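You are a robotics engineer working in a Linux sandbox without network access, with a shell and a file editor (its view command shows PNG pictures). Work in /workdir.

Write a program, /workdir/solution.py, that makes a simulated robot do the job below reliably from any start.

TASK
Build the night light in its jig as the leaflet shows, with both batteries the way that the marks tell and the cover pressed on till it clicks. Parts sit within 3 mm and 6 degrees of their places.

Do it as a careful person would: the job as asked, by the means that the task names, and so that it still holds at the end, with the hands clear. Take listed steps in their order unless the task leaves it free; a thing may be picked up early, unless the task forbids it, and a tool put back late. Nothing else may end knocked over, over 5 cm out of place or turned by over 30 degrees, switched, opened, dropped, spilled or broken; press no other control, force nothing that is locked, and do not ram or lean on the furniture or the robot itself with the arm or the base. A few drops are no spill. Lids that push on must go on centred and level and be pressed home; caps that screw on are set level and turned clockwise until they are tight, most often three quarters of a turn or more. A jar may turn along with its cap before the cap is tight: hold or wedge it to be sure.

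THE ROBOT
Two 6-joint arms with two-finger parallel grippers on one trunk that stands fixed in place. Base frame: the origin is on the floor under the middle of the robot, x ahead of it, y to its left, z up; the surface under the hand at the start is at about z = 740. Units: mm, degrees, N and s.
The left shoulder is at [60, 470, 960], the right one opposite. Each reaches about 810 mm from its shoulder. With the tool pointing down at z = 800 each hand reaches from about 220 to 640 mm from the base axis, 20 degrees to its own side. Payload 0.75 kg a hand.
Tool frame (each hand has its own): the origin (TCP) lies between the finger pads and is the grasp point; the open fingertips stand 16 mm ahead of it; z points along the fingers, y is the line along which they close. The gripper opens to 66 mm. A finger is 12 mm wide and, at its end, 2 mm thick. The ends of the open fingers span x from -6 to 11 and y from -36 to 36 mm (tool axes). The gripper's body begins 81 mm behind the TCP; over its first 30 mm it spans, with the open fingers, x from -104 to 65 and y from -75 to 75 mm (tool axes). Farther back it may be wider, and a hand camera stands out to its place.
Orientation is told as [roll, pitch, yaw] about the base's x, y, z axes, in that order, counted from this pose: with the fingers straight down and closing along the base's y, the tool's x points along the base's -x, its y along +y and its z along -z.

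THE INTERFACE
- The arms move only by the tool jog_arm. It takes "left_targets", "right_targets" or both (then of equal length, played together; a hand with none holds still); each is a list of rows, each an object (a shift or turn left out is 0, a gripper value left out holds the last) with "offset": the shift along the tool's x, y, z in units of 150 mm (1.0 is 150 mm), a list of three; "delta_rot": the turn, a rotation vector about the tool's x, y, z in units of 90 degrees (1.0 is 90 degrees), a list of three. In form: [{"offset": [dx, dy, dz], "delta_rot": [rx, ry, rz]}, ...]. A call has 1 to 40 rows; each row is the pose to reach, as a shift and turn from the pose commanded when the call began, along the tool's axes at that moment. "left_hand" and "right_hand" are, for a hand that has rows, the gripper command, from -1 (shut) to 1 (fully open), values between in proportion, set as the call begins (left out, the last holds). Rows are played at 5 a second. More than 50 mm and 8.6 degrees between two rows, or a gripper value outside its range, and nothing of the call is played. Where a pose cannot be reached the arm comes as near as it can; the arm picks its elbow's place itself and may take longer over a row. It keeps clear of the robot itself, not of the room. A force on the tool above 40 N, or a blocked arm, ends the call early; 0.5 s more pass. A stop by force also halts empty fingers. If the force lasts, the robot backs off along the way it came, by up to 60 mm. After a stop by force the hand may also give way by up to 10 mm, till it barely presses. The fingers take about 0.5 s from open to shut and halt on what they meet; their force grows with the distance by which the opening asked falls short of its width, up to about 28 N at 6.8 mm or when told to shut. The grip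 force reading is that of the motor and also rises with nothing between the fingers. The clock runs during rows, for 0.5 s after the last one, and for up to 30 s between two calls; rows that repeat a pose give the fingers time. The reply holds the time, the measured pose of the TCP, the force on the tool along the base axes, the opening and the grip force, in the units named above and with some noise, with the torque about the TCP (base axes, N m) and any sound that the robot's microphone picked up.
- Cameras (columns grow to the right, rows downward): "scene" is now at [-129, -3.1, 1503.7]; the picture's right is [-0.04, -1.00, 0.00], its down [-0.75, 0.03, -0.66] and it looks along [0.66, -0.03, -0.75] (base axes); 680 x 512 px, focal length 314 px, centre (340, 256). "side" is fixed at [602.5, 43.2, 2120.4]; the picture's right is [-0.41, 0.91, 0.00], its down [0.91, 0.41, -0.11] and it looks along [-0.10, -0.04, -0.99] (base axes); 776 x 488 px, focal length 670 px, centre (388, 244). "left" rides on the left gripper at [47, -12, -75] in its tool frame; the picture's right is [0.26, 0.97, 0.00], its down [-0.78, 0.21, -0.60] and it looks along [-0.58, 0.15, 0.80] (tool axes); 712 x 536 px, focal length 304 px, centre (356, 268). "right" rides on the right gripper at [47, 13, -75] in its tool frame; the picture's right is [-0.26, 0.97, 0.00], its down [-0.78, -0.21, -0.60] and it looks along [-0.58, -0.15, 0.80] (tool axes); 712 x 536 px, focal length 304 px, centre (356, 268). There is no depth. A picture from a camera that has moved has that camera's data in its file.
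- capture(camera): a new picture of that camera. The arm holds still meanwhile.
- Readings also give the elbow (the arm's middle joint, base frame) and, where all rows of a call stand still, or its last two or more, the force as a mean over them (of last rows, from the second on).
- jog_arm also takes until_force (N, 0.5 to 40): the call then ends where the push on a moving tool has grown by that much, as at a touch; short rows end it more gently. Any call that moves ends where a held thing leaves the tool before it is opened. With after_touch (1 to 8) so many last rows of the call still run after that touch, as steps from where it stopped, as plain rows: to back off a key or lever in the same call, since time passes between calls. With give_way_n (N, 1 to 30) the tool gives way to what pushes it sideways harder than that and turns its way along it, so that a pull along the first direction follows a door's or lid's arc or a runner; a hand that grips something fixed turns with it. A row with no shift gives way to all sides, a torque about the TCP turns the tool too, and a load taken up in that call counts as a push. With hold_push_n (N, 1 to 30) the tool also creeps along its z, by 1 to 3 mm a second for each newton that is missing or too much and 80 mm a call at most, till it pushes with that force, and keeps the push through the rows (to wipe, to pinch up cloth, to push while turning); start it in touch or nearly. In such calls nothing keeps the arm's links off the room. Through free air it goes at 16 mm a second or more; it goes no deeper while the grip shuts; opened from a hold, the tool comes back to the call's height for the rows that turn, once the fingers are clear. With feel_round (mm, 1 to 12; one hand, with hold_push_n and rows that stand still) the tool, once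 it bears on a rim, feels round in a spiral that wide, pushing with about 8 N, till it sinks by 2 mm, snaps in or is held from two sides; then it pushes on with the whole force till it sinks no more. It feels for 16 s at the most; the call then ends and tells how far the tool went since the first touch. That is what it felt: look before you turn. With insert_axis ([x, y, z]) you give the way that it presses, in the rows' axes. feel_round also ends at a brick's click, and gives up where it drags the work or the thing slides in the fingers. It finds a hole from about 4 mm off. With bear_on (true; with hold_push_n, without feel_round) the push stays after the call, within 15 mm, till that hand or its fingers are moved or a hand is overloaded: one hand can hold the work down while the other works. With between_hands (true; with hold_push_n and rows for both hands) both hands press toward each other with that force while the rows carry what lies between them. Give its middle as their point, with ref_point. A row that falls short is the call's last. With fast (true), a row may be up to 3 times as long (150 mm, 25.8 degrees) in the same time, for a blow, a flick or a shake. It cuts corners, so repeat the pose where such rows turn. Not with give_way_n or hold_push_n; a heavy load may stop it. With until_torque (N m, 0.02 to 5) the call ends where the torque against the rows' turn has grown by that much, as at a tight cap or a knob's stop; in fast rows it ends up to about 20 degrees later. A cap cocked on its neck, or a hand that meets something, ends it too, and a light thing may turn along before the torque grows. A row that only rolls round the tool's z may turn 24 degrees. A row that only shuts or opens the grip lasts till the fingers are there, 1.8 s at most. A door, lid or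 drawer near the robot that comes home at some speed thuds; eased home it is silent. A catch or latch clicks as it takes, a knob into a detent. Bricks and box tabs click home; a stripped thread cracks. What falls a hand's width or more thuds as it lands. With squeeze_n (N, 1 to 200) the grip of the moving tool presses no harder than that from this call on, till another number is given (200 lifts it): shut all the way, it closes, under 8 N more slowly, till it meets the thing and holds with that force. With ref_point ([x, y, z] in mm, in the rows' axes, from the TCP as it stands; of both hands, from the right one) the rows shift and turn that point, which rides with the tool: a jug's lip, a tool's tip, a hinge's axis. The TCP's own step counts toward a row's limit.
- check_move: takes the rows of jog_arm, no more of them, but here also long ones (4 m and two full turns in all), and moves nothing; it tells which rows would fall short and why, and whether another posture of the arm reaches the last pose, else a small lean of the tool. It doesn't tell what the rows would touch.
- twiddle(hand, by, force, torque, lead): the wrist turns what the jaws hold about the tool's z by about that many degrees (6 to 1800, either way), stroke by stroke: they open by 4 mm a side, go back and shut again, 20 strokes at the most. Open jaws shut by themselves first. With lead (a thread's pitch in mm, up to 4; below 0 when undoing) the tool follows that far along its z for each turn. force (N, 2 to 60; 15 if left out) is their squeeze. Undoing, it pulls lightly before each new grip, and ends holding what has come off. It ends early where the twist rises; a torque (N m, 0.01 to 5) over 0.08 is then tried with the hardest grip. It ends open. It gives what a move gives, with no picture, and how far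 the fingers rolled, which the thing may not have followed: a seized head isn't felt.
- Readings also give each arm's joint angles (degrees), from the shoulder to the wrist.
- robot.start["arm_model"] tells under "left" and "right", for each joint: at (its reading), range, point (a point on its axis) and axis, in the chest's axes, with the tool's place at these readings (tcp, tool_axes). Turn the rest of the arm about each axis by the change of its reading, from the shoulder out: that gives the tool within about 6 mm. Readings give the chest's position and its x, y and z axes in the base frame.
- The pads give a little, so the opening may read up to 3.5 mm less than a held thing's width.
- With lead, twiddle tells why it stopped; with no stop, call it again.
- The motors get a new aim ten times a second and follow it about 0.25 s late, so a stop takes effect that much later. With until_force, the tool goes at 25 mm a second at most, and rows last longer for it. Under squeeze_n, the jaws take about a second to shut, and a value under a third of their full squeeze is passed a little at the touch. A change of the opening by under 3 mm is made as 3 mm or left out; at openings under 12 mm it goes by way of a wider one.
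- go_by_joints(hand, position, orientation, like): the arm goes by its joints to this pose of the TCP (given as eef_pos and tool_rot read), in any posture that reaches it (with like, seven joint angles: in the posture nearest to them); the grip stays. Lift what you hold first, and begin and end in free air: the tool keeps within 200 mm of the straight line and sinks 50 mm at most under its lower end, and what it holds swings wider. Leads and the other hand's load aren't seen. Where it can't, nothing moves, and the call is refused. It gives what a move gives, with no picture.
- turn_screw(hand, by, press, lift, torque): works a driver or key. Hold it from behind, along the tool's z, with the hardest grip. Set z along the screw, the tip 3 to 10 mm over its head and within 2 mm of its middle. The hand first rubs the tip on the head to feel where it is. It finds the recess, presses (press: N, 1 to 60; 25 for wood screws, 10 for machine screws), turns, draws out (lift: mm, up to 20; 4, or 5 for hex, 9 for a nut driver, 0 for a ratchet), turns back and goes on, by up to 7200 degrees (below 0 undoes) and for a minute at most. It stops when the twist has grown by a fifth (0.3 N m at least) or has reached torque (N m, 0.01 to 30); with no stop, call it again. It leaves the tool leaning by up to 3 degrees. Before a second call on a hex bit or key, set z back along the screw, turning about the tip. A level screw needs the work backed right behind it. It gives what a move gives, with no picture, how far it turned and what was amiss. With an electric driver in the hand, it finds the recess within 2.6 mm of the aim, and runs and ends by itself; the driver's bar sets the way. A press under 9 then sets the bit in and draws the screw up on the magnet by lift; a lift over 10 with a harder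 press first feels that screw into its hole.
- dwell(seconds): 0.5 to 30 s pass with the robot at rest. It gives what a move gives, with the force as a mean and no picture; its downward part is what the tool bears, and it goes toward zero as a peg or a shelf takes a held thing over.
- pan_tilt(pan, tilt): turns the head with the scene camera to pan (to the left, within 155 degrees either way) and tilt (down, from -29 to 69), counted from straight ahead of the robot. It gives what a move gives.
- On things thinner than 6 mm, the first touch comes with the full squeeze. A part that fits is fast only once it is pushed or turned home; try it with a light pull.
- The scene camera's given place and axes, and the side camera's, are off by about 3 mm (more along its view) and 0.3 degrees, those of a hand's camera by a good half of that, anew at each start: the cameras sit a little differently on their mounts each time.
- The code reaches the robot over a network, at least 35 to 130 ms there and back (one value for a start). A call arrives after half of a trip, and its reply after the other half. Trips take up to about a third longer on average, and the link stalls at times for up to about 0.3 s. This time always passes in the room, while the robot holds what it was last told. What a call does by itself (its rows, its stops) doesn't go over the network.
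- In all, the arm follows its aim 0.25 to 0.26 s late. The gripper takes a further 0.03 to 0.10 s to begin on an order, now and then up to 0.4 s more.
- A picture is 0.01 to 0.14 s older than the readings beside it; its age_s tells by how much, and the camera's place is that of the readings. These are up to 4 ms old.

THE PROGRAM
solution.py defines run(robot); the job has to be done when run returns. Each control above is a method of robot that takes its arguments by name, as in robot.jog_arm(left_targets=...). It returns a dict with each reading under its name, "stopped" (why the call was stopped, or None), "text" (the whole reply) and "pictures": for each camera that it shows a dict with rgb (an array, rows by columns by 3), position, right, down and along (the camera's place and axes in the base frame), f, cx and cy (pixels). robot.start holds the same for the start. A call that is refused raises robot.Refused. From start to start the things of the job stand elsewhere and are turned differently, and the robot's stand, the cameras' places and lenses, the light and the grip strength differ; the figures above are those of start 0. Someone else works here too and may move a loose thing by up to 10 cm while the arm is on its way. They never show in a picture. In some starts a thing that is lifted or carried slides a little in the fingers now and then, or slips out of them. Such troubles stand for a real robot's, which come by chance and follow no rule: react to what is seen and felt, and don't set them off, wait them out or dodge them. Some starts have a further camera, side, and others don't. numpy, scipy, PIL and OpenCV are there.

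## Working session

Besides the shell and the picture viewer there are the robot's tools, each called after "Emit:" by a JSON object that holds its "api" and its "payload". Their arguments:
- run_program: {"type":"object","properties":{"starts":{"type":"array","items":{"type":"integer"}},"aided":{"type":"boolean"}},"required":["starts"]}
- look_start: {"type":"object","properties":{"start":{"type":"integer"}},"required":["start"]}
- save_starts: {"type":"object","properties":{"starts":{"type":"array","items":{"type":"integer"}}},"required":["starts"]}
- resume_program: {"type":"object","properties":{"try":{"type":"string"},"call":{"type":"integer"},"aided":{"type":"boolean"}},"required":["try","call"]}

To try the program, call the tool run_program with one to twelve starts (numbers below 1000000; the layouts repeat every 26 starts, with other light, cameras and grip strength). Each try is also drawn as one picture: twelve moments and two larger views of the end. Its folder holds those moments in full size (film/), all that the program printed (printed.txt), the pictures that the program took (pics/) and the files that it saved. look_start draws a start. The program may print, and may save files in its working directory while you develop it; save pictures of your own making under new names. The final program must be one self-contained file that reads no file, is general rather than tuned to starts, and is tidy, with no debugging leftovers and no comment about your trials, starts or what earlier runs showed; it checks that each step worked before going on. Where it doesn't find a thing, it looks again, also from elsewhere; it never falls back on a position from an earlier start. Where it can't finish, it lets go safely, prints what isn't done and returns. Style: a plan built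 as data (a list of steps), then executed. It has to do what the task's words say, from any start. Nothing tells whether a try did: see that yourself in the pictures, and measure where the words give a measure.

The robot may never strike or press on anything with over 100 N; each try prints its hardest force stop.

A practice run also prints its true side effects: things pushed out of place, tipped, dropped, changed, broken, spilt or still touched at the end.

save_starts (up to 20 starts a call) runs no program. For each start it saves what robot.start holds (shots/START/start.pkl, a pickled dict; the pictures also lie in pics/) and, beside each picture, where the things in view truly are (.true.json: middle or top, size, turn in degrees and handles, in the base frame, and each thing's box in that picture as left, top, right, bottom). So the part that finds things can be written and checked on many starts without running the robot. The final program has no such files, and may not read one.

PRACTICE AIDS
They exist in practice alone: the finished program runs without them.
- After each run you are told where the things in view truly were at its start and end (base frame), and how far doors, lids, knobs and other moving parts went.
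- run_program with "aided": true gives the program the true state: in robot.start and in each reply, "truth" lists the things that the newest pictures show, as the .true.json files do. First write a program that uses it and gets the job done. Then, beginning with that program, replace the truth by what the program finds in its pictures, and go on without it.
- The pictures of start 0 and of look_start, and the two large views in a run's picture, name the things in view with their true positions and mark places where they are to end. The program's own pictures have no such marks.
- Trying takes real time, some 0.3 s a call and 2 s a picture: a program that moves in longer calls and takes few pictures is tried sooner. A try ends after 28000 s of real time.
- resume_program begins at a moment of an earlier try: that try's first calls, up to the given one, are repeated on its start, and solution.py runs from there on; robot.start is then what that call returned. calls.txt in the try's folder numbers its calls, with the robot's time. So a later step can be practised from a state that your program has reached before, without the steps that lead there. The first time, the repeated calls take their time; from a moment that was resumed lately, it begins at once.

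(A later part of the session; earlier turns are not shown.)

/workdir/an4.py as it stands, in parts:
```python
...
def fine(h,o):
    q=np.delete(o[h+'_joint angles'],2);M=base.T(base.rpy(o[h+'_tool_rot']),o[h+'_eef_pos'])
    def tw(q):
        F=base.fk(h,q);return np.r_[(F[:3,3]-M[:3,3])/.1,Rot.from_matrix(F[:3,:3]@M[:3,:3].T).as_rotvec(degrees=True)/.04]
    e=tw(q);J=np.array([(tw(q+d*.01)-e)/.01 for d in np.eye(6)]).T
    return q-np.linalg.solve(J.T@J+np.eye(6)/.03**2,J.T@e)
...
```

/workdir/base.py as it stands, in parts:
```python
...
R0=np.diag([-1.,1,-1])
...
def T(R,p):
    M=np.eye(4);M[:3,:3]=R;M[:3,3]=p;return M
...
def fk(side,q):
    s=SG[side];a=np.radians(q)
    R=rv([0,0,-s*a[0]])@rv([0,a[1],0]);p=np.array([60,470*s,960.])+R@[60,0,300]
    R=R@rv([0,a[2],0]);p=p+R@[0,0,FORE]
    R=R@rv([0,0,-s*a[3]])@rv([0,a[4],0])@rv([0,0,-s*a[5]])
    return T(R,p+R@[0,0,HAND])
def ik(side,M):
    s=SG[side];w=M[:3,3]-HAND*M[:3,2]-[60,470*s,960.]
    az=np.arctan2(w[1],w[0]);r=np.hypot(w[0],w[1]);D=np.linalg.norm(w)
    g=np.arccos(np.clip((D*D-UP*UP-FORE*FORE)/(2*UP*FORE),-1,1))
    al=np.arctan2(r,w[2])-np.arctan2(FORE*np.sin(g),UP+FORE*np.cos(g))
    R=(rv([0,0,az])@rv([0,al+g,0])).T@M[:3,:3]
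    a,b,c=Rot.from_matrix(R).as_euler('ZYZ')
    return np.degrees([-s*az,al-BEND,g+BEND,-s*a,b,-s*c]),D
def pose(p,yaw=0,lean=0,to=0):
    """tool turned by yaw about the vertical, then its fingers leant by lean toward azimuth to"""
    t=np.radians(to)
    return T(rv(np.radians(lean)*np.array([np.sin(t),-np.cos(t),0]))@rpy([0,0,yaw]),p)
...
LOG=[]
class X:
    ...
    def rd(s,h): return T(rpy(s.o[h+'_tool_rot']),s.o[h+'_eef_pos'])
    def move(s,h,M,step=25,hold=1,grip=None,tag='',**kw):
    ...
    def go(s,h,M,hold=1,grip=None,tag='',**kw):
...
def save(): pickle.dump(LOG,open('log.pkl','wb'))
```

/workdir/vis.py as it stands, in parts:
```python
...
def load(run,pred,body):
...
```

```bash
cd /workdir && cat > an5.py <<'EOF'
from an4 import *
np.set_printoptions(precision=2,suppress=True,linewidth=200,floatmode='fixed',sign=' ')
R=[]
for r,run in enumerate(('006_start0','006_start9')):
    L=[e for e in pickle.load(open(f'runs/{run}/log.pkl','rb')) if e['kind']=='move' and 'q' in e]
    C=np.array([e['q'] for e in L]);Q=np.array([fine('right',e['o']) for e in L])
    W=np.array([np.r_[e['o']['right_ft_force'],e['o']['right_torque'],1] for e in L])
    R.append((L,C,Q))
for i in range(3,52):
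    s=R[0][0][i]['tag'].ljust(6)
    for L,C,Q in R:
        F=L[i]['cmd'];G=base.fk('right',Q[i])
        s+=' | %s %s %s'%((Q-C)[i]-(Q-C)[3:43].mean(0),G[:3,3]-F[:3,3],Rot.from_matrix(F[:3,:3].T@G[:3,:3]).as_rotvec(degrees=True))
    print(s)
EOF
python an5.py
```

```text
s1     | [-0.21 -0.90  0.41 -0.14 -0.16 -0.43] [ 2.76 -8.93 -9.61] [-0.13 -1.69 -0.33] | [-0.18 -0.91  0.73 -0.12 -0.27 -0.42] [-0.75 -1.60 -0.17] [ 0.18  0.14  0.07]
s2     | [-0.18 -1.03  0.59 -0.31 -0.19 -0.52] [ 2.31 -9.34 -9.67] [-0.14 -1.85 -0.50] | [-0.24 -0.77  0.73  0.20 -0.23 -0.61] [-0.85 -1.59 -1.15] [ 0.33  0.32  0.19]
s3     | [-0.18 -0.82  0.44 -0.04  0.02 -0.22] [  1.63  -8.73 -10.64] [ 0.13 -1.71 -0.01] | [-0.20 -0.51  0.02 -0.08  0.09 -0.01] [ 0.04 -0.66 -0.35] [ 0.34  0.25  0.34]
s4     | [-0.23 -0.76  0.37 -0.23  0.06 -0.04] [  2.14  -9.47 -11.25] [ 0.08 -1.87  0.11] | [-0.15 -0.58  0.03 -0.18  0.04  0.00] [ 0.03 -0.37  0.28] [ 0.26  0.23  0.23]
s5     | [-0.17 -0.75  0.47 -0.03 -0.00 -0.21] [  1.43  -8.77 -11.59] [ 0.16 -1.75  0.06] | [-0.14 -0.64  0.10 -0.18 -0.10  0.00] [ 0.29 -0.34  0.57] [ 0.13  0.25  0.22]
s6     | [-0.13 -0.78  0.41 -0.21 -0.07 -0.32] [  1.74  -8.60 -11.20] [ 0.03 -1.83 -0.22] | [-0.23 -0.67  0.03 -0.38  0.08  0.10] [ 0.73 -1.40  0.80] [ 0.15  0.10  0.23]
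s7     | [-0.20 -0.71  0.33  0.07  0.02 -0.53] [  1.93  -8.51 -11.08] [ 0.12 -1.62 -0.21] | [-0.28 -0.63  0.24 -0.01 -0.11 -0.12] [ 0.76 -1.40 -0.05] [ 0.16  0.32  0.39]
s8     | [-0.22 -0.65  0.06 -0.12  0.25 -0.23] [  2.36  -8.64 -10.43] [ 0.13 -1.71 -0.12] | [-0.20 -0.70  0.40 -0.21 -0.29 -0.31] [ 0.43 -1.35 -0.61] [ 0.05  0.15  0.07]
s7     | [-0.11 -0.30 -0.43  0.06  0.05  0.09] [  3.25  -6.48 -10.92] [-0.03 -1.44  0.13] | [-0.09 -0.49  0.18  0.01 -0.16 -0.12] [-0.55  0.18 -1.13] [ 0.29  0.30  0.30]
s6     | [-0.02 -0.09 -0.66  0.26  0.25  0.28] [  2.24  -5.18 -11.53] [ 0.25 -1.33  0.36] | [-0.00 -0.29 -0.06  0.11  0.02  0.08] [-1.42  1.34 -1.76] [ 0.52  0.35  0.46]
s5     | [ 0.06  0.09 -0.40 -0.03  0.02  0.38] [  1.27  -5.85 -15.55] [ 0.31 -1.75  0.47] | [ 0.08 -0.09 -0.27  0.30  0.20  0.28] [-2.35  2.58 -2.37] [ 0.78  0.46  0.70]
s4     | [ 0.14  0.30  0.07  0.06 -0.38  0.37] [ -0.15  -6.12 -20.27] [ 0.43 -1.94  0.81] | [ 0.17  0.10 -0.53  0.41  0.11  0.09] [-2.21  4.00 -2.73] [ 0.74  0.60  0.47]
s3     | [ 0.23  0.51 -0.14  0.14 -0.05  0.56] [ -1.57  -5.19 -21.23] [ 0.82 -1.96  0.97] | [ 0.25  0.30 -0.73 -0.11  0.21  0.27] [-2.39  3.73 -4.65] [ 0.77  0.16  0.30]
s2     | [ 0.31  0.66  0.14  0.35 -0.35  0.18] [ -2.65  -4.71 -24.03] [ 0.92 -1.95  0.86] | [ 0.29  0.48 -0.88  0.08  0.41  0.48] [-3.28  4.53 -5.52] [ 1.05  0.25  0.60]
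s1     | [ 0.39  0.82  0.07  0.38 -0.27  0.08] [ -3.61  -4.04 -25.38] [ 1.13 -1.99  0.76] | [ 0.31  0.69 -0.72  0.10  0.20  0.67] [-3.58  4.22 -8.63] [ 1.09  0.12  1.00]
s0     | [ 0.35  0.99 -0.13  0.27  0.05  0.26] [ -3.82  -4.58 -26.27] [ 1.37 -2.14  0.88] | [ 0.36  0.84 -0.58 -0.09  0.13  0.40] [ -4.41   3.82 -11.46] [ 1.21 -0.17  0.73]
s-1    | [ 0.38  0.97 -0.38 -0.02 -0.19  0.48] [ -2.03  -4.13 -24.91] [ 0.94 -2.16  0.75] | [ 0.27  1.04 -0.81  0.06  0.41  0.47] [ -4.24   3.56 -12.09] [ 1.43 -0.10  0.94]
s-2    | [ 0.38  1.09 -0.56  0.05  0.24  0.57] [ -3.12  -3.93 -25.27] [ 1.35 -2.17  0.84] | [ 0.19  1.20 -0.85  0.30  0.41  0.31] [ -3.86   3.35 -13.11] [ 1.49  0.04  1.03]
s-3    | [ 0.40  1.09 -0.60 -0.02  0.05  0.38] [ -2.42  -3.66 -25.03] [ 1.16 -2.15  0.56] | [ 0.24  0.95 -0.28  0.48  0.09 -0.00] [ -4.96   3.26 -13.50] [ 1.47  0.08  0.97]
s-4    | [ 0.25  1.26 -0.85  0.16  0.43  0.55] [ -2.06  -4.34 -25.19] [ 1.42 -2.05  0.91] | [ 0.33  1.02 -0.30 -0.10  0.28  0.21] [ -5.91   2.65 -15.17] [ 1.64 -0.44  0.80]
s-5    | [ 0.32  1.09 -0.75  0.06  0.31  0.36] [ -2.07  -3.95 -24.09] [ 1.29 -2.06  0.57] | [ 0.32  1.17 -0.57 -0.08  0.47  0.41] [ -5.73   2.96 -15.28] [ 1.75 -0.40  0.95]
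s-6    | [ 0.15  1.24 -0.85  0.26  0.47  0.28] [ -1.41  -4.87 -24.78] [ 1.42 -1.95  0.75] | [ 0.37  0.90 -0.26  0.21 -0.28  0.29] [ -4.37   4.03 -13.33] [ 1.12 -0.02  0.99]
s-7    | [ 0.22  1.25 -0.92  0.26  0.41  0.28] [ -1.46  -4.10 -24.49] [ 1.38 -1.90  0.66] | [ 0.36  1.03 -0.39  0.40 -0.09  0.28] [ -4.81   4.45 -13.75] [ 1.33  0.08  1.09]
s-8    | [ 0.29  0.98 -0.42  0.36  0.14  0.08] [ -2.49  -4.07 -24.25] [ 1.35 -1.88  0.57] | [ 0.32  1.13 -0.60 -0.03  0.32  0.26] [ -5.00   3.40 -14.52] [ 1.57 -0.27  0.79]
s-7    | [ 0.18  0.75 -0.15  0.17 -0.09 -0.13] [ -1.48  -5.60 -23.59] [ 1.05 -2.01  0.35] | [ 0.23  0.90 -0.37  0.09 -0.08  0.09] [ -3.52   2.84 -12.91] [ 1.13 -0.10  0.75]
s-6    | [ 0.09  0.54  0.01 -0.04  0.34 -0.22] [ -2.35  -7.20 -22.85] [ 1.33 -2.24  0.20] | [ 0.15  0.68 -0.15 -0.02  0.23 -0.13] [ -4.35   1.42 -12.25] [ 1.36 -0.25  0.54]
s-5    | [ 0.01  0.33  0.05 -0.24  0.16 -0.32] [ -0.75  -8.10 -21.03] [ 0.94 -2.28 -0.03] | [ 0.05  0.46  0.04 -0.22  0.11 -0.23] [ -3.46   0.02 -11.39] [ 1.14 -0.38  0.39]
s-4    | [-0.07  0.12  0.20 -0.05 -0.15 -0.04] [  0.55  -8.30 -19.25] [ 0.57 -2.04  0.40] | [-0.04  0.27  0.26  0.02 -0.11 -0.41] [ -2.72  -0.37 -10.11] [ 0.92 -0.16  0.44]
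s-3    | [-0.15 -0.09  0.41 -0.25 -0.28 -0.23] [  1.31  -9.58 -18.49] [ 0.35 -2.17  0.16] | [-0.12  0.08  0.39 -0.17 -0.09  0.11] [-2.21 -1.55 -9.08] [ 0.81 -0.28  0.87]
s-2    | [-0.19 -0.32  0.44 -0.44 -0.03 -0.13] [  1.20 -10.25 -16.61] [ 0.38 -2.27  0.09] | [-0.21 -0.15  0.57  0.20 -0.29 -0.11] [-1.39 -1.54 -6.93] [ 0.59  0.08  0.91]
s-1    | [-0.24 -0.53  0.44  0.17 -0.17 -0.32] [  2.00  -8.98 -13.32] [ 0.18 -1.65  0.18] | [-0.26 -0.35  0.78 -0.00 -0.50 -0.30] [-0.58 -2.57 -6.29] [ 0.32 -0.04  0.65]
s0     | [-0.16 -0.69  0.38 -0.03 -0.26 -0.33] [  2.39  -8.38 -11.44] [-0.05 -1.66 -0.11] | [-0.34 -0.53  0.33 -0.11  0.15 -0.50] [-0.18 -2.58 -2.07] [ 0.48  0.07  0.11]
s1     | [-0.21 -0.54 -0.10 -0.25  0.13  0.08] [  3.13  -8.60 -10.85] [ 0.03 -1.77  0.05] | [-0.20 -0.58  0.22 -0.20  0.01 -0.01] [-0.15 -1.26 -0.92] [ 0.30  0.12  0.35]
s2     | [-0.26 -0.60  0.12  0.16 -0.07 -0.12] [  3.20  -8.37 -10.66] [-0.03 -1.47  0.20] | [-0.23 -0.70  0.35 -0.29 -0.19 -0.19] [ 0.49 -1.73 -0.51] [ 0.09  0.08  0.16]
s3     | [-0.26 -0.77  0.31 -0.01 -0.27 -0.33] [  3.63  -8.92 -10.18] [-0.25 -1.57 -0.09] | [-0.26 -0.82  0.57  0.01 -0.21 -0.29] [-0.03 -1.69  0.02] [ 0.17  0.28  0.30]
s4     | [-0.21 -0.86  0.55 -0.24 -0.27 -0.23] [  2.68  -9.46 -11.05] [-0.17 -1.83 -0.07] | [-0.13 -0.87  0.61 -0.20 -0.38 -0.41] [-0.31 -1.03  0.09] [ 0.04  0.15 -0.05]
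s5     | [-0.26 -0.82  0.59  0.05 -0.28 -0.42] [  2.64  -9.35 -11.28] [-0.11 -1.64 -0.00] | [-0.18 -0.69  0.31  0.00 -0.10 -0.12] [-0.17 -0.71  0.23] [ 0.24  0.32  0.33]
s6     | [-0.19 -0.65  0.18 -0.13  0.02 -0.03] [  2.48  -8.57 -11.07] [ 0.01 -1.73  0.10] | [-0.28 -0.79  0.53 -0.01 -0.22 -0.20] [ 0.32 -1.85 -0.05] [ 0.14  0.27  0.37]
s7     | [-0.14 -0.65  0.14 -0.34  0.05  0.06] [  2.29  -8.59 -11.26] [ 0.00 -1.89  0.04] | [-0.13 -0.81  0.47 -0.20 -0.19 -0.10] [-0.50 -0.93  0.15] [ 0.17  0.15  0.22]
s8     | [-0.17 -0.76  0.17 -0.12  0.07  0.08] [ 2.42 -8.27 -9.86] [-0.02 -1.67  0.16] | [-0.20 -0.67  0.47 -0.00 -0.12 -0.23] [-0.58 -1.22 -0.95] [ 0.32  0.22  0.32]
dwell  | [-0.18 -0.60  0.08  0.06  0.14  0.05] [  2.09  -7.97 -10.86] [ 0.14 -1.59  0.28] | [-0.18 -0.60  0.29 -0.01 -0.10 -0.20] [-0.25 -0.78 -0.71] [ 0.28  0.27  0.27]
fine   | [-0.19 -0.61  0.09  0.03  0.11  0.02] [  2.31  -8.12 -10.83] [ 0.09 -1.60  0.23] | [-0.20 -0.64  0.33 -0.02 -0.15 -0.25] [-0.04 -0.93 -0.48] [ 0.22  0.27  0.23]
fine   | [-0.20 -0.64  0.13 -0.01  0.06 -0.02] [  2.49  -8.32 -10.81] [ 0.03 -1.62  0.19] | [-0.21 -0.69  0.37 -0.06 -0.18 -0.29] [ 0.17 -1.19 -0.29] [ 0.17  0.25  0.18]
fine   | [-0.20 -0.68  0.17 -0.06  0.00 -0.06] [  2.63  -8.43 -10.70] [-0.03 -1.65  0.13] | [-0.23 -0.69  0.36 -0.03 -0.19 -0.34] [ 0.35 -1.23 -0.17] [ 0.15  0.29  0.15]
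fine   | [-0.19 -0.67  0.16 -0.01 -0.21 -0.11] [  3.26  -8.08 -10.57] [-0.22 -1.56  0.09] | [-0.23 -0.72  0.40 -0.08 -0.24 -0.37] [ 0.49 -1.34 -0.07] [ 0.09  0.26  0.09]
fine   | [-0.17 -0.70  0.21 -0.05 -0.25 -0.14] [  3.20  -8.07 -10.55] [-0.25 -1.58  0.04] | [-0.22 -0.66  0.43 -0.12 -0.30 -0.33] [ 0.40 -1.42 -1.02] [ 0.09  0.19  0.16]
fine   | [-0.15 -0.75  0.26 -0.09 -0.30 -0.17] [  3.10  -7.97 -10.36] [-0.29 -1.60 -0.03] | [-0.21 -0.41 -0.12 -0.26  0.17  0.24] [ 0.37 -0.98 -0.84] [ 0.34  0.12  0.48]
fine   | [-0.13 -0.69  0.29 -0.12 -0.04 -0.03] [  1.91  -8.25 -11.34] [ 0.01 -1.75  0.13] | [-0.22 -0.36 -0.27 -0.30  0.25  0.29] [ 0.59 -0.91 -0.66] [ 0.35  0.11  0.45]
fine   | [-0.14 -0.74  0.33 -0.17 -0.10 -0.06] [  2.16  -8.42 -11.13] [-0.07 -1.77  0.08] | [-0.16 -0.32 -0.46 -0.41  0.28  0.38] [ 0.71 -0.26 -0.08] [ 0.29  0.10  0.35]
```

```bash
cd /workdir && cat > ex5.py <<'EOF'
def run(robot):
    x=X(robot);h='right'
    def rows(qs,tag='',**kw):
        R=[]
        for q in qs:
            M=fk(h,q);E=np.linalg.inv(x.cmd[h])@M
            R.append({'offset':list(E[:3,3]/150),'delta_rot':list(Rot.from_matrix(E[:3,:3]).as_rotvec(degrees=True)/90)})
        x.o=o=robot.jog_arm(right_targets=R,**kw);x.cmd[h]=M
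        LOG.append(dict(kind='move',h=h,cmd=M,q=np.array(q),tag=tag,o={k:v for k,v in o.items() if k!='pictures'}))
        return o
    x.go(h,pose([480,-100,960],-90,40,90))
    M=pose([540,-10,840],-90,40,90);q0,D=ik(h,M);print(D,q0)
    A=np.array([.03,.06,-.06,.06,.06,.06]);j=np.array([0,-.5,0,0,0,0])
    x.go(h,fk(h,q0-A*60));rows([q0-A*30,q0,q0])
    q=q0
    for i in range(14): q=q+A;rows([q],'plain')
    for i in range(14): q=q+A;rows([q+j,q,q+j,q],'jig2')
    for i in range(14): q=q+A;rows([q+j,q],'jig1')
    for i in range(8): q=q+A;rows([q,q,q,q],'hold4')
    x.go(h,pose([480,-100,960],-90,40,90))
    M=pose([440,-250,800],-150,25,30);x.go(h,pose([440,-250,900],-150,25,30),grip=-1);x.go(h,M)
    for z in range(770,690,-6):
        o=rows([ik(h,pose([440,-250-0,z],-150,25,30))[0]]*2,'press')
        print(z,o['right_eef_pos'],o['right_ft_force'],o['stopped'])
        if o['stopped'] or o['right_ft_force'][2]>30: break
    print(o['text'])
    x.cmd[h]=x.rd(h) if o['stopped'] else x.cmd[h]
    x.move(h,pose([440,-250,900],-150,25,30))
    save()
EOF
sed -i 's/\[440,-250/[380,-330/g' ex5.py; cat base.py ex5.py > solution.py
```

```text
(no output)
```

Emit:
{"api": "run_program", "payload": {"starts": [0,6]}}

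```text
start 0: the program ran to its end; ended at 82 s after 64 calls; force stops 1, the hardest at 60 N; side effects: none; picture: runs/007_start0/film.png
truly, at the start (base frame, mm): light bar middle [550.0, 260.0, 759.0], turned -90.0 degrees; meadow pane middle [485.0, -250.0, 776.0], turned -90.0 degrees; mountain pane middle [550.0, -250.0, 795.0], turned -90.0 degrees; sun pane middle [615.0, -250.0, 814.0], turned -90.0 degrees; battery middle [443.0, 81.0, 747.0], turned 162.0 degrees; battery middle [453.0, 10.0, 747.0], turned -8.0 degrees; wooden cover middle [620.0, 260.0, 769.0], turned -89.0 degrees
truly, at the end (base frame, mm): light bar middle [550.0, 260.0, 759.0], turned -90.0 degrees; meadow pane middle [485.0, -250.0, 776.0], turned -90.0 degrees; mountain pane middle [550.0, -250.0, 795.0], turned -90.0 degrees; sun pane middle [615.0, -250.0, 814.0], turned -90.0 degrees; battery middle [443.0, 81.0, 747.0], turned 162.0 degrees; battery middle [453.0, 10.0, 747.0], turned -8.0 degrees; wooden cover middle [620.0, 260.0, 769.0], turned -89.0 degrees; night light chassis middle [540.0, 0.0, 764.0], turned -90.0 degrees
584.3540032618446 [ 34.64086273  60.26837059  41.99092915  38.2433375   58.68737877
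 109.77345936]
 right [ 380. -330.  800.] D 266 err [ 4.2 -4.4  4.1] dq [-0.81 -0.59 -0.46 -6.52  0.53  5.49] [1.3, 0.7, 2.0] 0.0 None 
770 [384.4, -334.5, 780.2] [-0.1, 0.9, 2.1] None
764 [384.0, -335.2, 773.8] [-0.6, 1.1, 1.4] None
758 [383.0, -336.1, 768.0] [-2.3, 0.1, 1.7] None
752 [382.8, -336.7, 761.2] [-1.9, 0.7, 2.9] None
746 [383.3, -337.2, 756.4] [-5.1, 0.2, 8.5] None
740 [383.6, -337.5, 756.0] [-18.4, -4.3, 28.6] None
734 [384.5, -338.8, 756.3] [-0.5, -1.7, -0.4] stopped in row 2 (right hand): the force on the tool passed its limit at 60 N (the readings are from after the stop); the commanded pose is now the measured one
t: 81.4
left_eef_pos: [290.9, 748.0, 1012.7]
left_tool_rot: [-1.1, 1.4, 0.1]
left_ft_force: [0.4, 1.1, 0.4]
left_torque: [-0.02, 0.01, -0.03]
left_finger_gap: 66.0
left_finger_force: 0.1
left_joint angles: [-50.1, 2.2, 0.0, 96.5, -0.4, 83.1, -50.0]
left_elbow: [105.8, 523.9, 1256.8]
right_eef_pos: [384.5, -338.8, 756.3]
right_tool_rot: [1.2, 25.4, -149.7]
right_ft_force: [-0.5, -1.7, -0.4]
right_torque: [0.02, -0.12, 0.05]
right_finger_gap: 0.0
right_finger_force: 0.0
right_joint angles: [20.2, 20.9, 0.0, 139.2, 149.9, 6.3, 20.8]
right_elbow: [213.0, -414.0, 1219.0]
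right joints allow a turn about the tool's z of: [160.0, -200.0]
chest position: [0.1, -0.2, 960.1]
chest axes: [[1.0, 0.0001, 0.0], [-0.0001, 1.0, 0.0], [0.0, 0.0, 1.0]]
head pan, tilt: [-2.3, 48.8]
stops so far: 1, the hardest at 60 N
stopped in row 2 (right hand): the force on the tool passed its limit at 60 N (the readings are from after the stop); the commanded pose is now the measured one
 right [ 380. -330.  900.] D 292 err [   3.1   -6.7 -129.4] dq [  -0.81   23.69    5.56  118.28  -24.2  -119.93] [6.6, 0.2, -4.6] 0.0 None

start 6: the program ran to its end; ended at 81 s after 65 calls; force stops 1, the hardest at 48 N; side effects: none; picture: runs/007_start6/film.png
truly, at the start (base frame, mm): light bar middle [600.0, 260.0, 759.0], turned -90.0 degrees; meadow pane middle [535.0, -250.0, 776.0], turned -90.0 degrees; mountain pane middle [600.0, -250.0, 795.0], turned -90.0 degrees; sun pane middle [665.0, -250.0, 814.0], turned -90.0 degrees; battery middle [453.0, 90.0, 747.0], turned 44.0 degrees; battery middle [473.0, -106.0, 747.0], turned 133.0 degrees; wooden cover middle [670.0, 260.0, 769.0], turned -90.0 degrees; night light chassis middle [590.0, 0.0, 764.0], turned -90.0 degrees
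truly, at the end (base frame, mm): light bar middle [600.0, 260.0, 759.0], turned -90.0 degrees; meadow pane middle [535.0, -250.0, 776.0], turned -90.0 degrees; mountain pane middle [600.0, -250.0, 795.0], turned -90.0 degrees; sun pane middle [665.0, -250.0, 814.0], turned -90.0 degrees; battery middle [453.0, 90.0, 747.0], turned 44.0 degrees; battery middle [473.0, -106.0, 747.0], turned 133.0 degrees; wooden cover middle [670.0, 260.0, 769.0], turned -90.0 degrees; night light chassis middle [590.0, 0.0, 764.0], turned -90.0 degrees
584.3540032618446 [ 34.64086273  60.26837059  41.99092915  38.2433375   58.68737877
 109.77345936]
 right [ 380. -330.  800.] D 266 err [ 2.8 -3.7  2.3] dq [-0.51 -0.29 -0.26 -4.52  0.03  3.49] [1.0, -0.5, 2.3] 0.0 None 
770 [382.8, -335.3, 787.1] [-0.6, -1.3, 2.6] None
764 [382.0, -336.1, 780.8] [-2.4, -1.5, 2.6] None
758 [381.6, -336.4, 775.0] [-2.9, -1.4, 0.9] None
752 [381.7, -336.4, 768.6] [-3.1, -0.2, 2.9] None
746 [382.0, -336.1, 763.9] [-2.0, -0.1, 1.4] None
740 [381.4, -336.5, 756.8] [-2.7, -2.0, 4.2] None
734 [382.3, -336.8, 756.6] [-15.6, -3.5, 26.5] None
728 [382.9, -338.3, 756.8] [-1.6, -3.7, 3.1] stopped in row 2 (right hand): the force on the tool passed its limit at 48 N (the readings are from after the stop); the commanded pose is now the measured one
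t: 80.4
left_eef_pos: [398.3, 266.8, 1047.4]
left_tool_rot: [0.7, 1.1, -0.1]
left_ft_force: [0.3, 0.6, -0.1]
left_torque: [-0.02, 0.01, 0.0]
left_finger_gap: 66.1
left_finger_force: 0.0
left_joint angles: [31.0, 7.7, 0.0, 82.7, 0.0, 90.9, 30.8]
left_elbow: [145.1, 418.9, 1249.1]
right_eef_pos: [382.9, -338.3, 756.8]
right_tool_rot: [1.4, 25.1, -150.1]
right_ft_force: [-1.6, -3.7, 3.1]
right_torque: [0.04, -0.1, 0.02]
right_finger_gap: 0.0
right_finger_force: 0.2
right_joint angles: [20.7, 20.7, 0.0, 139.4, 153.8, 5.7, 17.8]
right_elbow: [211.0, -412.9, 1220.0]
right joints allow a turn about the tool's z of: [170.0, -200.0]
chest position: [0.1, -0.0, 959.9]
chest axes: [[1.0, 0.0001, 0.0], [-0.0001, 1.0, 0.0], [0.0, 0.0, 1.0]]
head pan, tilt: [-0.9, 54.6]
stops so far: 1, the hardest at 48 N
stopped in row 2 (right hand): the force on the tool passed its limit at 48 N (the readings are from after the stop); the commanded pose is now the measured one
 right [ 380. -330.  900.] D 292 err [   2.8   -6.2 -129.4] dq [  -0.31   23.69    5.56  127.38  -24.8  -128.03] [5.7, 0.8, -4.1] 0.0 None
```

```bash
cd /workdir; cat > an5.py <<'EOF'
from an4 import *
import glob
np.set_printoptions(precision=2,suppress=True,linewidth=200,floatmode='fixed',sign=' ')
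R=[]
for run in sorted(glob.glob('runs/007*')):
    L=[e for e in pickle.load(open(f'{run}/log.pkl','rb')) if e['kind']=='move' and 'q' in e]
    R.append((L,np.array([e['q'] for e in L]),np.array([fine('right',e['o']) for e in L])))
for i in range(min(len(r[0]) for r in R)):
    s=R[0][0][i]['tag'].ljust(6)
    for L,C,Q in R:
        F=L[i]['cmd'];G=base.fk('right',Q[i])
        s+=' | %s %s'%((Q-C)[i],G[:3,3]-F[:3,3])
    print(s)
EOF
python an5.py
```

```text
       | [-0.44  0.31  0.92 -1.35  0.23 -0.46] [  0.58  -9.25 -11.95] | [-0.16  0.51  0.55 -1.84 -0.03  0.06] [  0.62  -7.19 -12.49]
plain  | [-0.46  0.24  1.01 -1.40  0.10 -0.49] [  1.07  -9.50 -11.75] | [-0.17  0.77 -0.02 -1.64  0.35  0.17] [  0.56  -6.27 -11.87]
plain  | [-0.49  0.32  0.87 -1.47  0.02 -0.38] [  1.96  -9.59 -11.73] | [-0.20  0.85 -0.28 -1.47  0.52  0.13] [  0.76  -5.84 -10.93]
plain  | [-0.51  0.29  0.89 -1.52 -0.04 -0.44] [  2.38  -9.87 -11.57] | [-0.25  0.84 -0.20 -1.53  0.42  0.08] [  1.28  -6.44 -11.40]
plain  | [-0.53  0.38  0.67 -1.56 -0.09 -0.29] [  3.27  -9.69 -11.28] | [-0.28  0.81 -0.18 -1.59  0.39 -0.01] [  1.68  -6.79 -11.24]
plain  | [-0.51  0.80 -0.07 -1.65  0.44  0.16] [  3.07  -9.14 -11.97] | [-0.28  0.72 -0.05 -1.65  0.07 -0.07] [  2.53  -6.79 -10.95]
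plain  | [-0.45  0.73 -0.01 -1.71  0.40  0.19] [  2.70  -8.77 -11.66] | [-0.34  0.75 -0.12 -1.70  0.37  0.09] [  2.23  -7.55 -11.11]
plain  | [-0.45  0.72 -0.02 -1.44  0.13  0.14] [  3.37  -7.87 -10.76] | [-0.36  0.70 -0.07 -1.75  0.30  0.03] [  2.62  -7.87 -10.95]
plain  | [-0.47  0.64  0.11 -1.41 -0.15  0.08] [  4.16  -7.90 -10.43] | [-0.39  0.71 -0.12 -1.81  0.35  0.16] [  2.87  -8.12 -10.84]
plain  | [-0.51  0.63  0.25 -1.38 -0.00 -0.09] [  3.49  -8.55 -11.25] | [-0.38  0.65 -0.04 -1.37  0.21  0.10] [ 2.66 -7.07 -9.82]
plain  | [-0.53  0.66  0.22 -1.42  0.35 -0.15] [  2.63  -9.12 -11.72] | [-0.41  0.59  0.11 -1.43 -0.07  0.05] [ 3.53 -7.42 -9.98]
plain  | [-0.55  0.61  0.27 -1.48  0.28 -0.21] [  3.02  -9.43 -11.56] | [-0.45  0.54  0.17 -1.50 -0.13 -0.02] [ 4.04 -7.98 -9.92]
plain  | [-0.58  0.58  0.31 -1.47 -0.01 -0.19] [  4.11  -9.40 -11.17] | [-0.48  0.69  0.02 -1.54  0.50 -0.08] [  2.39  -8.71 -11.16]
plain  | [-0.59  0.51  0.39 -1.53  0.17 -0.06] [  3.51  -9.91 -11.26] | [-0.50  0.66  0.01 -1.61  0.45 -0.12] [  2.93  -8.94 -10.81]
plain  | [-0.61  0.45  0.46 -1.59  0.12 -0.12] [  3.87 -10.26 -11.03] | [-0.53  0.61  0.07 -1.58  0.30 -0.20] [  3.51  -9.02 -10.46]
jig2   | [-0.54  0.42  0.44 -1.32 -0.24 -0.15] [ 4.30 -8.66 -9.88] | [-0.52  0.58  0.14 -1.26 -0.03 -0.25] [ 4.00 -8.06 -9.84]
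jig2   | [-0.42  0.51  0.09 -1.51  0.02  0.28] [ 3.64 -7.64 -9.21] | [-0.49  0.57  0.41 -1.39  0.09 -0.11] [  2.67  -8.79 -11.72]
jig2   | [-0.44  0.73 -0.32 -1.48  0.45  0.31] [ 3.22 -7.55 -9.38] | [-0.52  0.64  0.21 -1.46  0.42  0.19] [  2.47  -9.21 -11.63]
jig2   | [-0.45  0.80 -0.61 -1.61  0.37  0.37] [ 4.53 -7.29 -8.50] | [-0.52  0.60  0.43 -1.33 -0.10 -0.03] [  3.42  -8.82 -11.93]
jig2   | [-0.51  0.75 -0.45 -1.59  0.30  0.30] [ 4.76 -7.92 -8.85] | [-0.50  0.56  0.27 -1.50  0.11 -0.01] [  3.35  -8.83 -10.86]
jig2   | [-0.51  0.70  0.43 -1.25 -0.07  0.06] [  2.94  -8.72 -12.92] | [-0.51  0.46  0.41 -1.13 -0.17 -0.13] [ 3.73 -8.03 -9.76]
jig2   | [-0.53  0.66  0.40 -1.20  0.08 -0.01] [  2.70  -8.77 -12.35] | [-0.55  0.44  0.89 -1.02 -0.71 -0.41] [  4.20  -8.61 -12.00]
jig2   | [-0.53  0.62  0.17 -1.17  0.02 -0.15] [  3.73  -8.13 -10.32] | [-0.54  0.58  0.46 -1.18  0.24 -0.29] [  2.26  -9.04 -11.85]
jig2   | [-0.55  0.58  0.21 -1.33 -0.01 -0.03] [  4.10  -8.64 -10.38] | [-0.52  0.54  0.64 -1.03 -0.41 -0.53] [  3.57  -8.23 -11.81]
jig2   | [-0.54  0.57  0.09 -1.49 -0.07  0.21] [ 4.77 -8.54 -9.79] | [-0.52  0.47  0.68 -1.25 -0.18 -0.18] [  3.07  -8.97 -11.88]
jig2   | [-0.47  0.53  0.75 -1.53 -0.43  0.14] [  3.45  -9.13 -13.23] | [-0.49  0.42  0.22 -1.24  0.12 -0.25] [ 3.38 -7.81 -8.51]
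jig2   | [-0.48  0.48  0.71 -1.22 -0.21 -0.03] [  2.69  -8.61 -12.07] | [-0.51  0.45  0.60 -1.31 -0.22 -0.30] [  3.46  -8.74 -11.21]
jig2   | [-0.50  0.42  0.09 -1.48  0.06  0.21] [ 4.37 -8.15 -8.16] | [-0.54  0.42  0.65 -0.99 -0.09 -0.28] [  2.83  -8.44 -10.64]
jig2   | [-0.52  0.52  0.02 -1.54  0.07  0.15] [ 4.53 -8.37 -8.95] | [-0.58  0.39  0.43 -1.12 -0.01 -0.23] [ 3.78 -8.62 -9.30]
jig1   | [-0.53  0.47  0.10 -1.60 -0.17  0.12] [ 5.34 -8.52 -8.85] | [-0.59  0.34  0.50 -1.28 -0.15 -0.08] [ 4.39 -9.01 -9.29]
jig1   | [-0.51  0.60  0.11 -1.62  0.03  0.04] [  4.17  -8.73 -10.57] | [-0.57  0.26  0.63 -1.36 -0.24 -0.07] [ 4.35 -9.07 -9.33]
jig1   | [-0.51  0.66  0.31 -1.33  0.09  0.08] [  3.00  -8.70 -11.95] | [-0.57  0.34  0.59 -1.33 -0.12 -0.11] [ 3.84 -9.14 -9.97]
jig1   | [-0.52  0.69 -0.03 -1.49  0.24  0.23] [  3.82  -8.60 -10.64] | [-0.57  0.61  0.36 -1.27 -0.15 -0.20] [  4.11  -8.83 -11.50]
jig1   | [-0.56  0.68  0.01 -1.31 -0.01  0.08] [  4.60  -8.30 -10.26] | [-0.55  0.56  0.41 -1.52 -0.15  0.07] [  4.15  -9.25 -11.66]
jig1   | [-0.59  0.63  0.16 -1.52 -0.19  0.00] [  5.29  -9.11 -10.91] | [-0.58  0.46  0.59 -1.11 -0.16 -0.41] [  3.63  -8.86 -10.99]
jig1   | [-0.61  0.59  0.33 -1.64 -0.15  0.05] [  4.95  -9.88 -11.85] | [-0.52  0.40  1.03 -1.35 -0.44 -0.05] [  3.10  -9.57 -13.25]
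jig1   | [-0.63  0.54  0.59 -1.21 -0.40 -0.22] [  4.80  -9.38 -11.92] | [-0.54  0.35  1.09 -1.42 -0.54 -0.11] [  3.56  -9.86 -13.18]
jig1   | [-0.62  0.47  0.73 -1.22 -0.38 -0.26] [  4.35  -9.52 -11.99] | [-0.55  0.32  1.16 -1.10 -0.38 -0.50] [  2.63  -9.47 -12.73]
jig1   | [-0.57  0.42  0.38 -1.61 -0.26  0.35] [  5.14  -9.26 -10.11] | [-0.57  0.29  0.80 -1.43  0.05 -0.11] [  2.88  -9.91 -11.00]
jig1   | [-0.56  0.36  0.47 -1.59  0.09  0.13] [  3.79  -9.64 -10.13] | [-0.59  0.28  0.69 -1.21 -0.02 -0.08] [ 3.44 -9.26 -9.79]
jig1   | [-0.59  0.31  1.03 -1.14 -0.63 -0.27] [  4.25  -9.28 -11.69] | [-0.61  0.26  0.72 -1.24 -0.05 -0.15] [ 3.75 -9.53 -9.75]
jig1   | [-0.61  0.28  1.02 -1.22 -0.40 -0.31] [  3.89  -9.84 -11.64] | [-0.50  0.27  0.70 -1.52 -0.02  0.28] [  3.04  -9.24 -10.33]
jig1   | [-0.62  0.22  1.14 -1.47 -0.55  0.12] [  4.41 -10.46 -12.12] | [-0.52  0.20  0.77 -1.59 -0.17  0.23] [  3.71  -9.47 -10.03]
hold4  | [-0.57  0.20  1.22 -1.52 -0.70 -0.02] [  4.29 -10.14 -12.37] | [-0.53  0.15  0.85 -1.63 -0.41  0.16] [ 4.49 -9.50 -9.89]
hold4  | [-0.58  0.30  0.67 -1.58  0.28  0.12] [  2.77 -10.30 -10.83] | [-0.56  0.41  0.65 -1.29 -0.10  0.10] [  3.46  -9.22 -11.13]
hold4  | [-0.62  0.33  0.64 -1.64  0.23  0.06] [  3.34 -10.62 -11.03] | [-0.58  0.36  0.71 -1.35 -0.16  0.04] [  3.80  -9.50 -10.99]
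hold4  | [-0.62  0.30  0.69 -1.40  0.11 -0.01] [  3.46 -10.11 -10.50] | [-0.60  0.31  0.77 -1.41 -0.23 -0.02] [  4.07  -9.76 -10.95]
hold4  | [-0.64  0.28  0.73 -1.36 -0.30 -0.07] [  4.86  -9.82 -10.20] | [-0.62  0.26  0.84 -1.46 -0.29 -0.08] [  4.41 -10.03 -10.81]
hold4  | [-0.66  0.23  0.83 -1.42 -0.41 -0.13] [  5.21 -10.08 -10.29] | [-0.62  0.49  0.30 -1.52  0.57 -0.03] [  2.95 -10.25 -10.72]
hold4  | [-0.67  0.57  0.19 -1.48  0.43 -0.08] [  3.95 -10.26 -10.78] | [-0.64  0.65 -0.03 -1.61  0.61  0.11] [  3.74 -10.09 -10.69]
hold4  | [-0.68  0.52  0.23 -1.54  0.24 -0.14] [  4.69 -10.30 -10.52] | [-0.67  0.61  0.02 -1.67  0.53  0.05] [  4.21 -10.41 -10.62]
press  | [ -0.77  -1.95  -0.45 -36.42  -0.75  35.03] [ 4.58 -4.53 10.03] | [ -0.53  -3.62  -0.24 -65.83  -0.48  65.33] [ 2.91 -5.23 16.96]
press  | [ -0.81  -1.99  -0.38 -30.52  -1.52  29.27] [ 4.11 -5.20  9.78] | [ -0.54  -3.72  -0.21 -69.41  -1.72  68.88] [ 2.07 -6.07 16.75]
press  | [ -0.90  -2.17  -0.23 -24.48  -2.09  23.16] [ 3.07 -6.10  9.86] | [ -0.53  -3.84  -0.09 -55.97  -3.02  55.37] [ 1.73 -6.36 16.92]
press  | [ -1.09  -2.03  -0.12 -15.78  -2.11  14.38] [ 2.89 -6.71  9.01] | [ -0.50  -3.78  -0.07 -36.16  -3.91  35.39] [ 1.84 -6.40 16.50]
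press  | [-1.06 -2.28  0.06 -7.29 -2.25  5.93] [ 3.50 -7.25 10.21] | [ -0.53  -4.05   0.06 -21.89  -4.18  21.43] [ 2.12 -6.02 17.75]
press  | [-1.06 -3.51  0.51 -5.26 -2.62  3.66] [ 3.73 -7.59 15.83] | [ -0.54  -3.90   0.22 -11.66  -4.25  11.45] [ 1.50 -6.43 16.66]
press  | [-1.39 -4.92  0.73 -8.81 -3.51  7.43] [ 4.61 -8.81 22.26] | [-0.43 -5.13  0.66 -4.62 -4.62  4.22] [ 2.44 -6.68 22.49]
```

```bash
cd /workdir && cat > ex5.py <<'EOF'
def run(robot):
    x=X(robot);h='right'
    def gj(q,tag=''):
        M=fk(h,q)
        try: x.o=o=robot.go_by_joints(hand=h,position=list(M[:3,3]),orientation=list(Rot.from_matrix(M[:3,:3]@R0).as_euler('xyz',degrees=True)),like=list(np.insert(q,2,0)))
        except robot.Refused as e: print('refused',e);return
        x.cmd[h]=M
        LOG.append(dict(kind='move',h=h,cmd=M,q=np.array(q),tag=tag,o={k:v for k,v in o.items() if k!='pictures'}))
        return o
    x.go(h,pose([480,-100,960],-90,40,90))
    M=pose([540,-10,840],-90,40,90);q0,D=ik(h,M);print(D,q0)
    A=np.array([.03,.06,-.06,.06,.06,.06])
    gj(q0-A*60,'far');gj(q0-A*30,'far')
    q=q0
    t=time.time()
    for i in range(26): q=q+A;o=gj(q,'up')
    print(time.time()-t,o['text'][:300],o['text'][-300:])
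    for i in range(16): q=q-A*2;gj(q,'down')
    x.go(h,pose([480,-100,960],-90,40,90))
    save()
EOF
cat base.py ex5.py > solution.py
```

```text
(no output)
```

Emit:
{"api": "run_program", "payload": {"starts": [0,6], "aided": true}}

```text
start 0: the program ran to its end; ended at 45 s after 46 calls; force stops 0; side effects: none; picture: runs/008_start0/film.png
truly, at the start (base frame, mm): light bar middle [550.0, 260.0, 759.0], turned -90.0 degrees; meadow pane middle [485.0, -250.0, 776.0], turned -90.0 degrees; mountain pane middle [550.0, -250.0, 795.0], turned -90.0 degrees; sun pane middle [615.0, -250.0, 814.0], turned -90.0 degrees; battery middle [443.0, 81.0, 747.0], turned 162.0 degrees; battery middle [453.0, 10.0, 747.0], turned -8.0 degrees; wooden cover middle [620.0, 260.0, 769.0], turned -89.0 degrees
truly, at the end (base frame, mm): light bar middle [550.0, 260.0, 759.0], turned -90.0 degrees; meadow pane middle [485.0, -250.0, 776.0], turned -90.0 degrees; mountain pane middle [550.0, -250.0, 795.0], turned -90.0 degrees; sun pane middle [615.0, -250.0, 814.0], turned -90.0 degrees; battery middle [443.0, 81.0, 747.0], turned 162.0 degrees; battery middle [453.0, 10.0, 747.0], turned -8.0 degrees; wooden cover middle [620.0, 260.0, 769.0], turned -89.0 degrees; night light chassis middle [540.0, 0.0, 764.0], turned -90.0 degrees; leaflet middle [876.0, -5.0, 873.0], turned -82.0 degrees
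584.3540032618446 [ 34.64086273  60.26837059  41.99092915  38.2433375   58.68737877
 109.77345936]
21.098529815673828 t: 29.3
left_eef_pos: [290.8, 748.2, 1012.6]
left_tool_rot: [-1.1, 1.3, 0.1]
left_ft_force: [-0.9, 0.2, -1.0]
left_torque: [0.03, -0.03, -0.04]
left_finger_gap: 66.0
left_finger_force: 0.0
left_joint angles: [-50.2, 2.2, 0.0, 96.5, -0.3, 83.1, -50.0]
left_elbow: [106.0, 525.0, 1257.0]
right_eef_pos: orque: [0.01, -0.17, 0.08]
right_finger_gap: 66.0
right_finger_force: 0.1
right_joint angles: [35.1, 62.5, 0.0, 41.3, 39.6, 60.2, 110.9]
right_elbow: [300.2, -301.1, 1045.9]
chest position: [0.2, 0.1, 960.1]
chest axes: [[1.0, 0.0, 0.0], [0.0, 1.0, 0.0], [0.0, 0.0, 1.0]]
head pan, tilt: [-2.3, 48.8]

start 6: the program ran to its end; ended at 43 s after 46 calls; force stops 0; side effects: none; picture: runs/008_start6/film.png
truly, at the start (base frame, mm): light bar middle [600.0, 260.0, 759.0], turned -90.0 degrees; meadow pane middle [535.0, -250.0, 776.0], turned -90.0 degrees; mountain pane middle [600.0, -250.0, 795.0], turned -90.0 degrees; sun pane middle [665.0, -250.0, 814.0], turned -90.0 degrees; battery middle [453.0, 90.0, 747.0], turned 44.0 degrees; battery middle [473.0, -106.0, 747.0], turned 133.0 degrees; wooden cover middle [670.0, 260.0, 769.0], turned -90.0 degrees; night light chassis middle [590.0, 0.0, 764.0], turned -90.0 degrees
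truly, at the end (base frame, mm): light bar middle [600.0, 260.0, 759.0], turned -90.0 degrees; meadow pane middle [535.0, -250.0, 776.0], turned -90.0 degrees; mountain pane middle [600.0, -250.0, 795.0], turned -90.0 degrees; sun pane middle [665.0, -250.0, 814.0], turned -90.0 degrees; battery middle [453.0, 90.0, 747.0], turned 44.0 degrees; battery middle [473.0, -106.0, 747.0], turned 133.0 degrees; wooden cover middle [670.0, 260.0, 769.0], turned -90.0 degrees; night light chassis middle [590.0, 0.0, 764.0], turned -90.0 degrees; leaflet middle [846.0, 24.0, 873.0], turned -92.0 degrees
584.3540032618446 [ 34.64086273  60.26837059  41.99092915  38.2433375   58.68737877
 109.77345936]
21.456862926483154 t: 28.3
left_eef_pos: [398.1, 266.5, 1047.9]
left_tool_rot: [0.7, 1.0, -0.2]
left_ft_force: [1.2, 0.2, 1.2]
left_torque: [0.04, 0.04, 0.02]
left_finger_gap: 66.1
left_finger_force: 0.1
left_joint angles: [31.1, 7.7, 0.0, 82.7, 0.0, 90.9, 30.9]
left_elbow: [145.1, 418.9, 1249.1]
right_eef_pos: [528.1 ue: [0.03, -0.18, -0.02]
right_finger_gap: 66.1
right_finger_force: 0.0
right_joint angles: [35.1, 62.5, 0.0, 41.4, 39.4, 60.0, 111.2]
right_elbow: [299.8, -301.2, 1044.9]
chest position: [-0.1, -0.0, 960.0]
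chest axes: [[1.0, 0.0, 0.0], [0.0, 1.0, 0.0], [0.0, 0.0, 1.0]]
head pan, tilt: [-0.9, 54.6]
```

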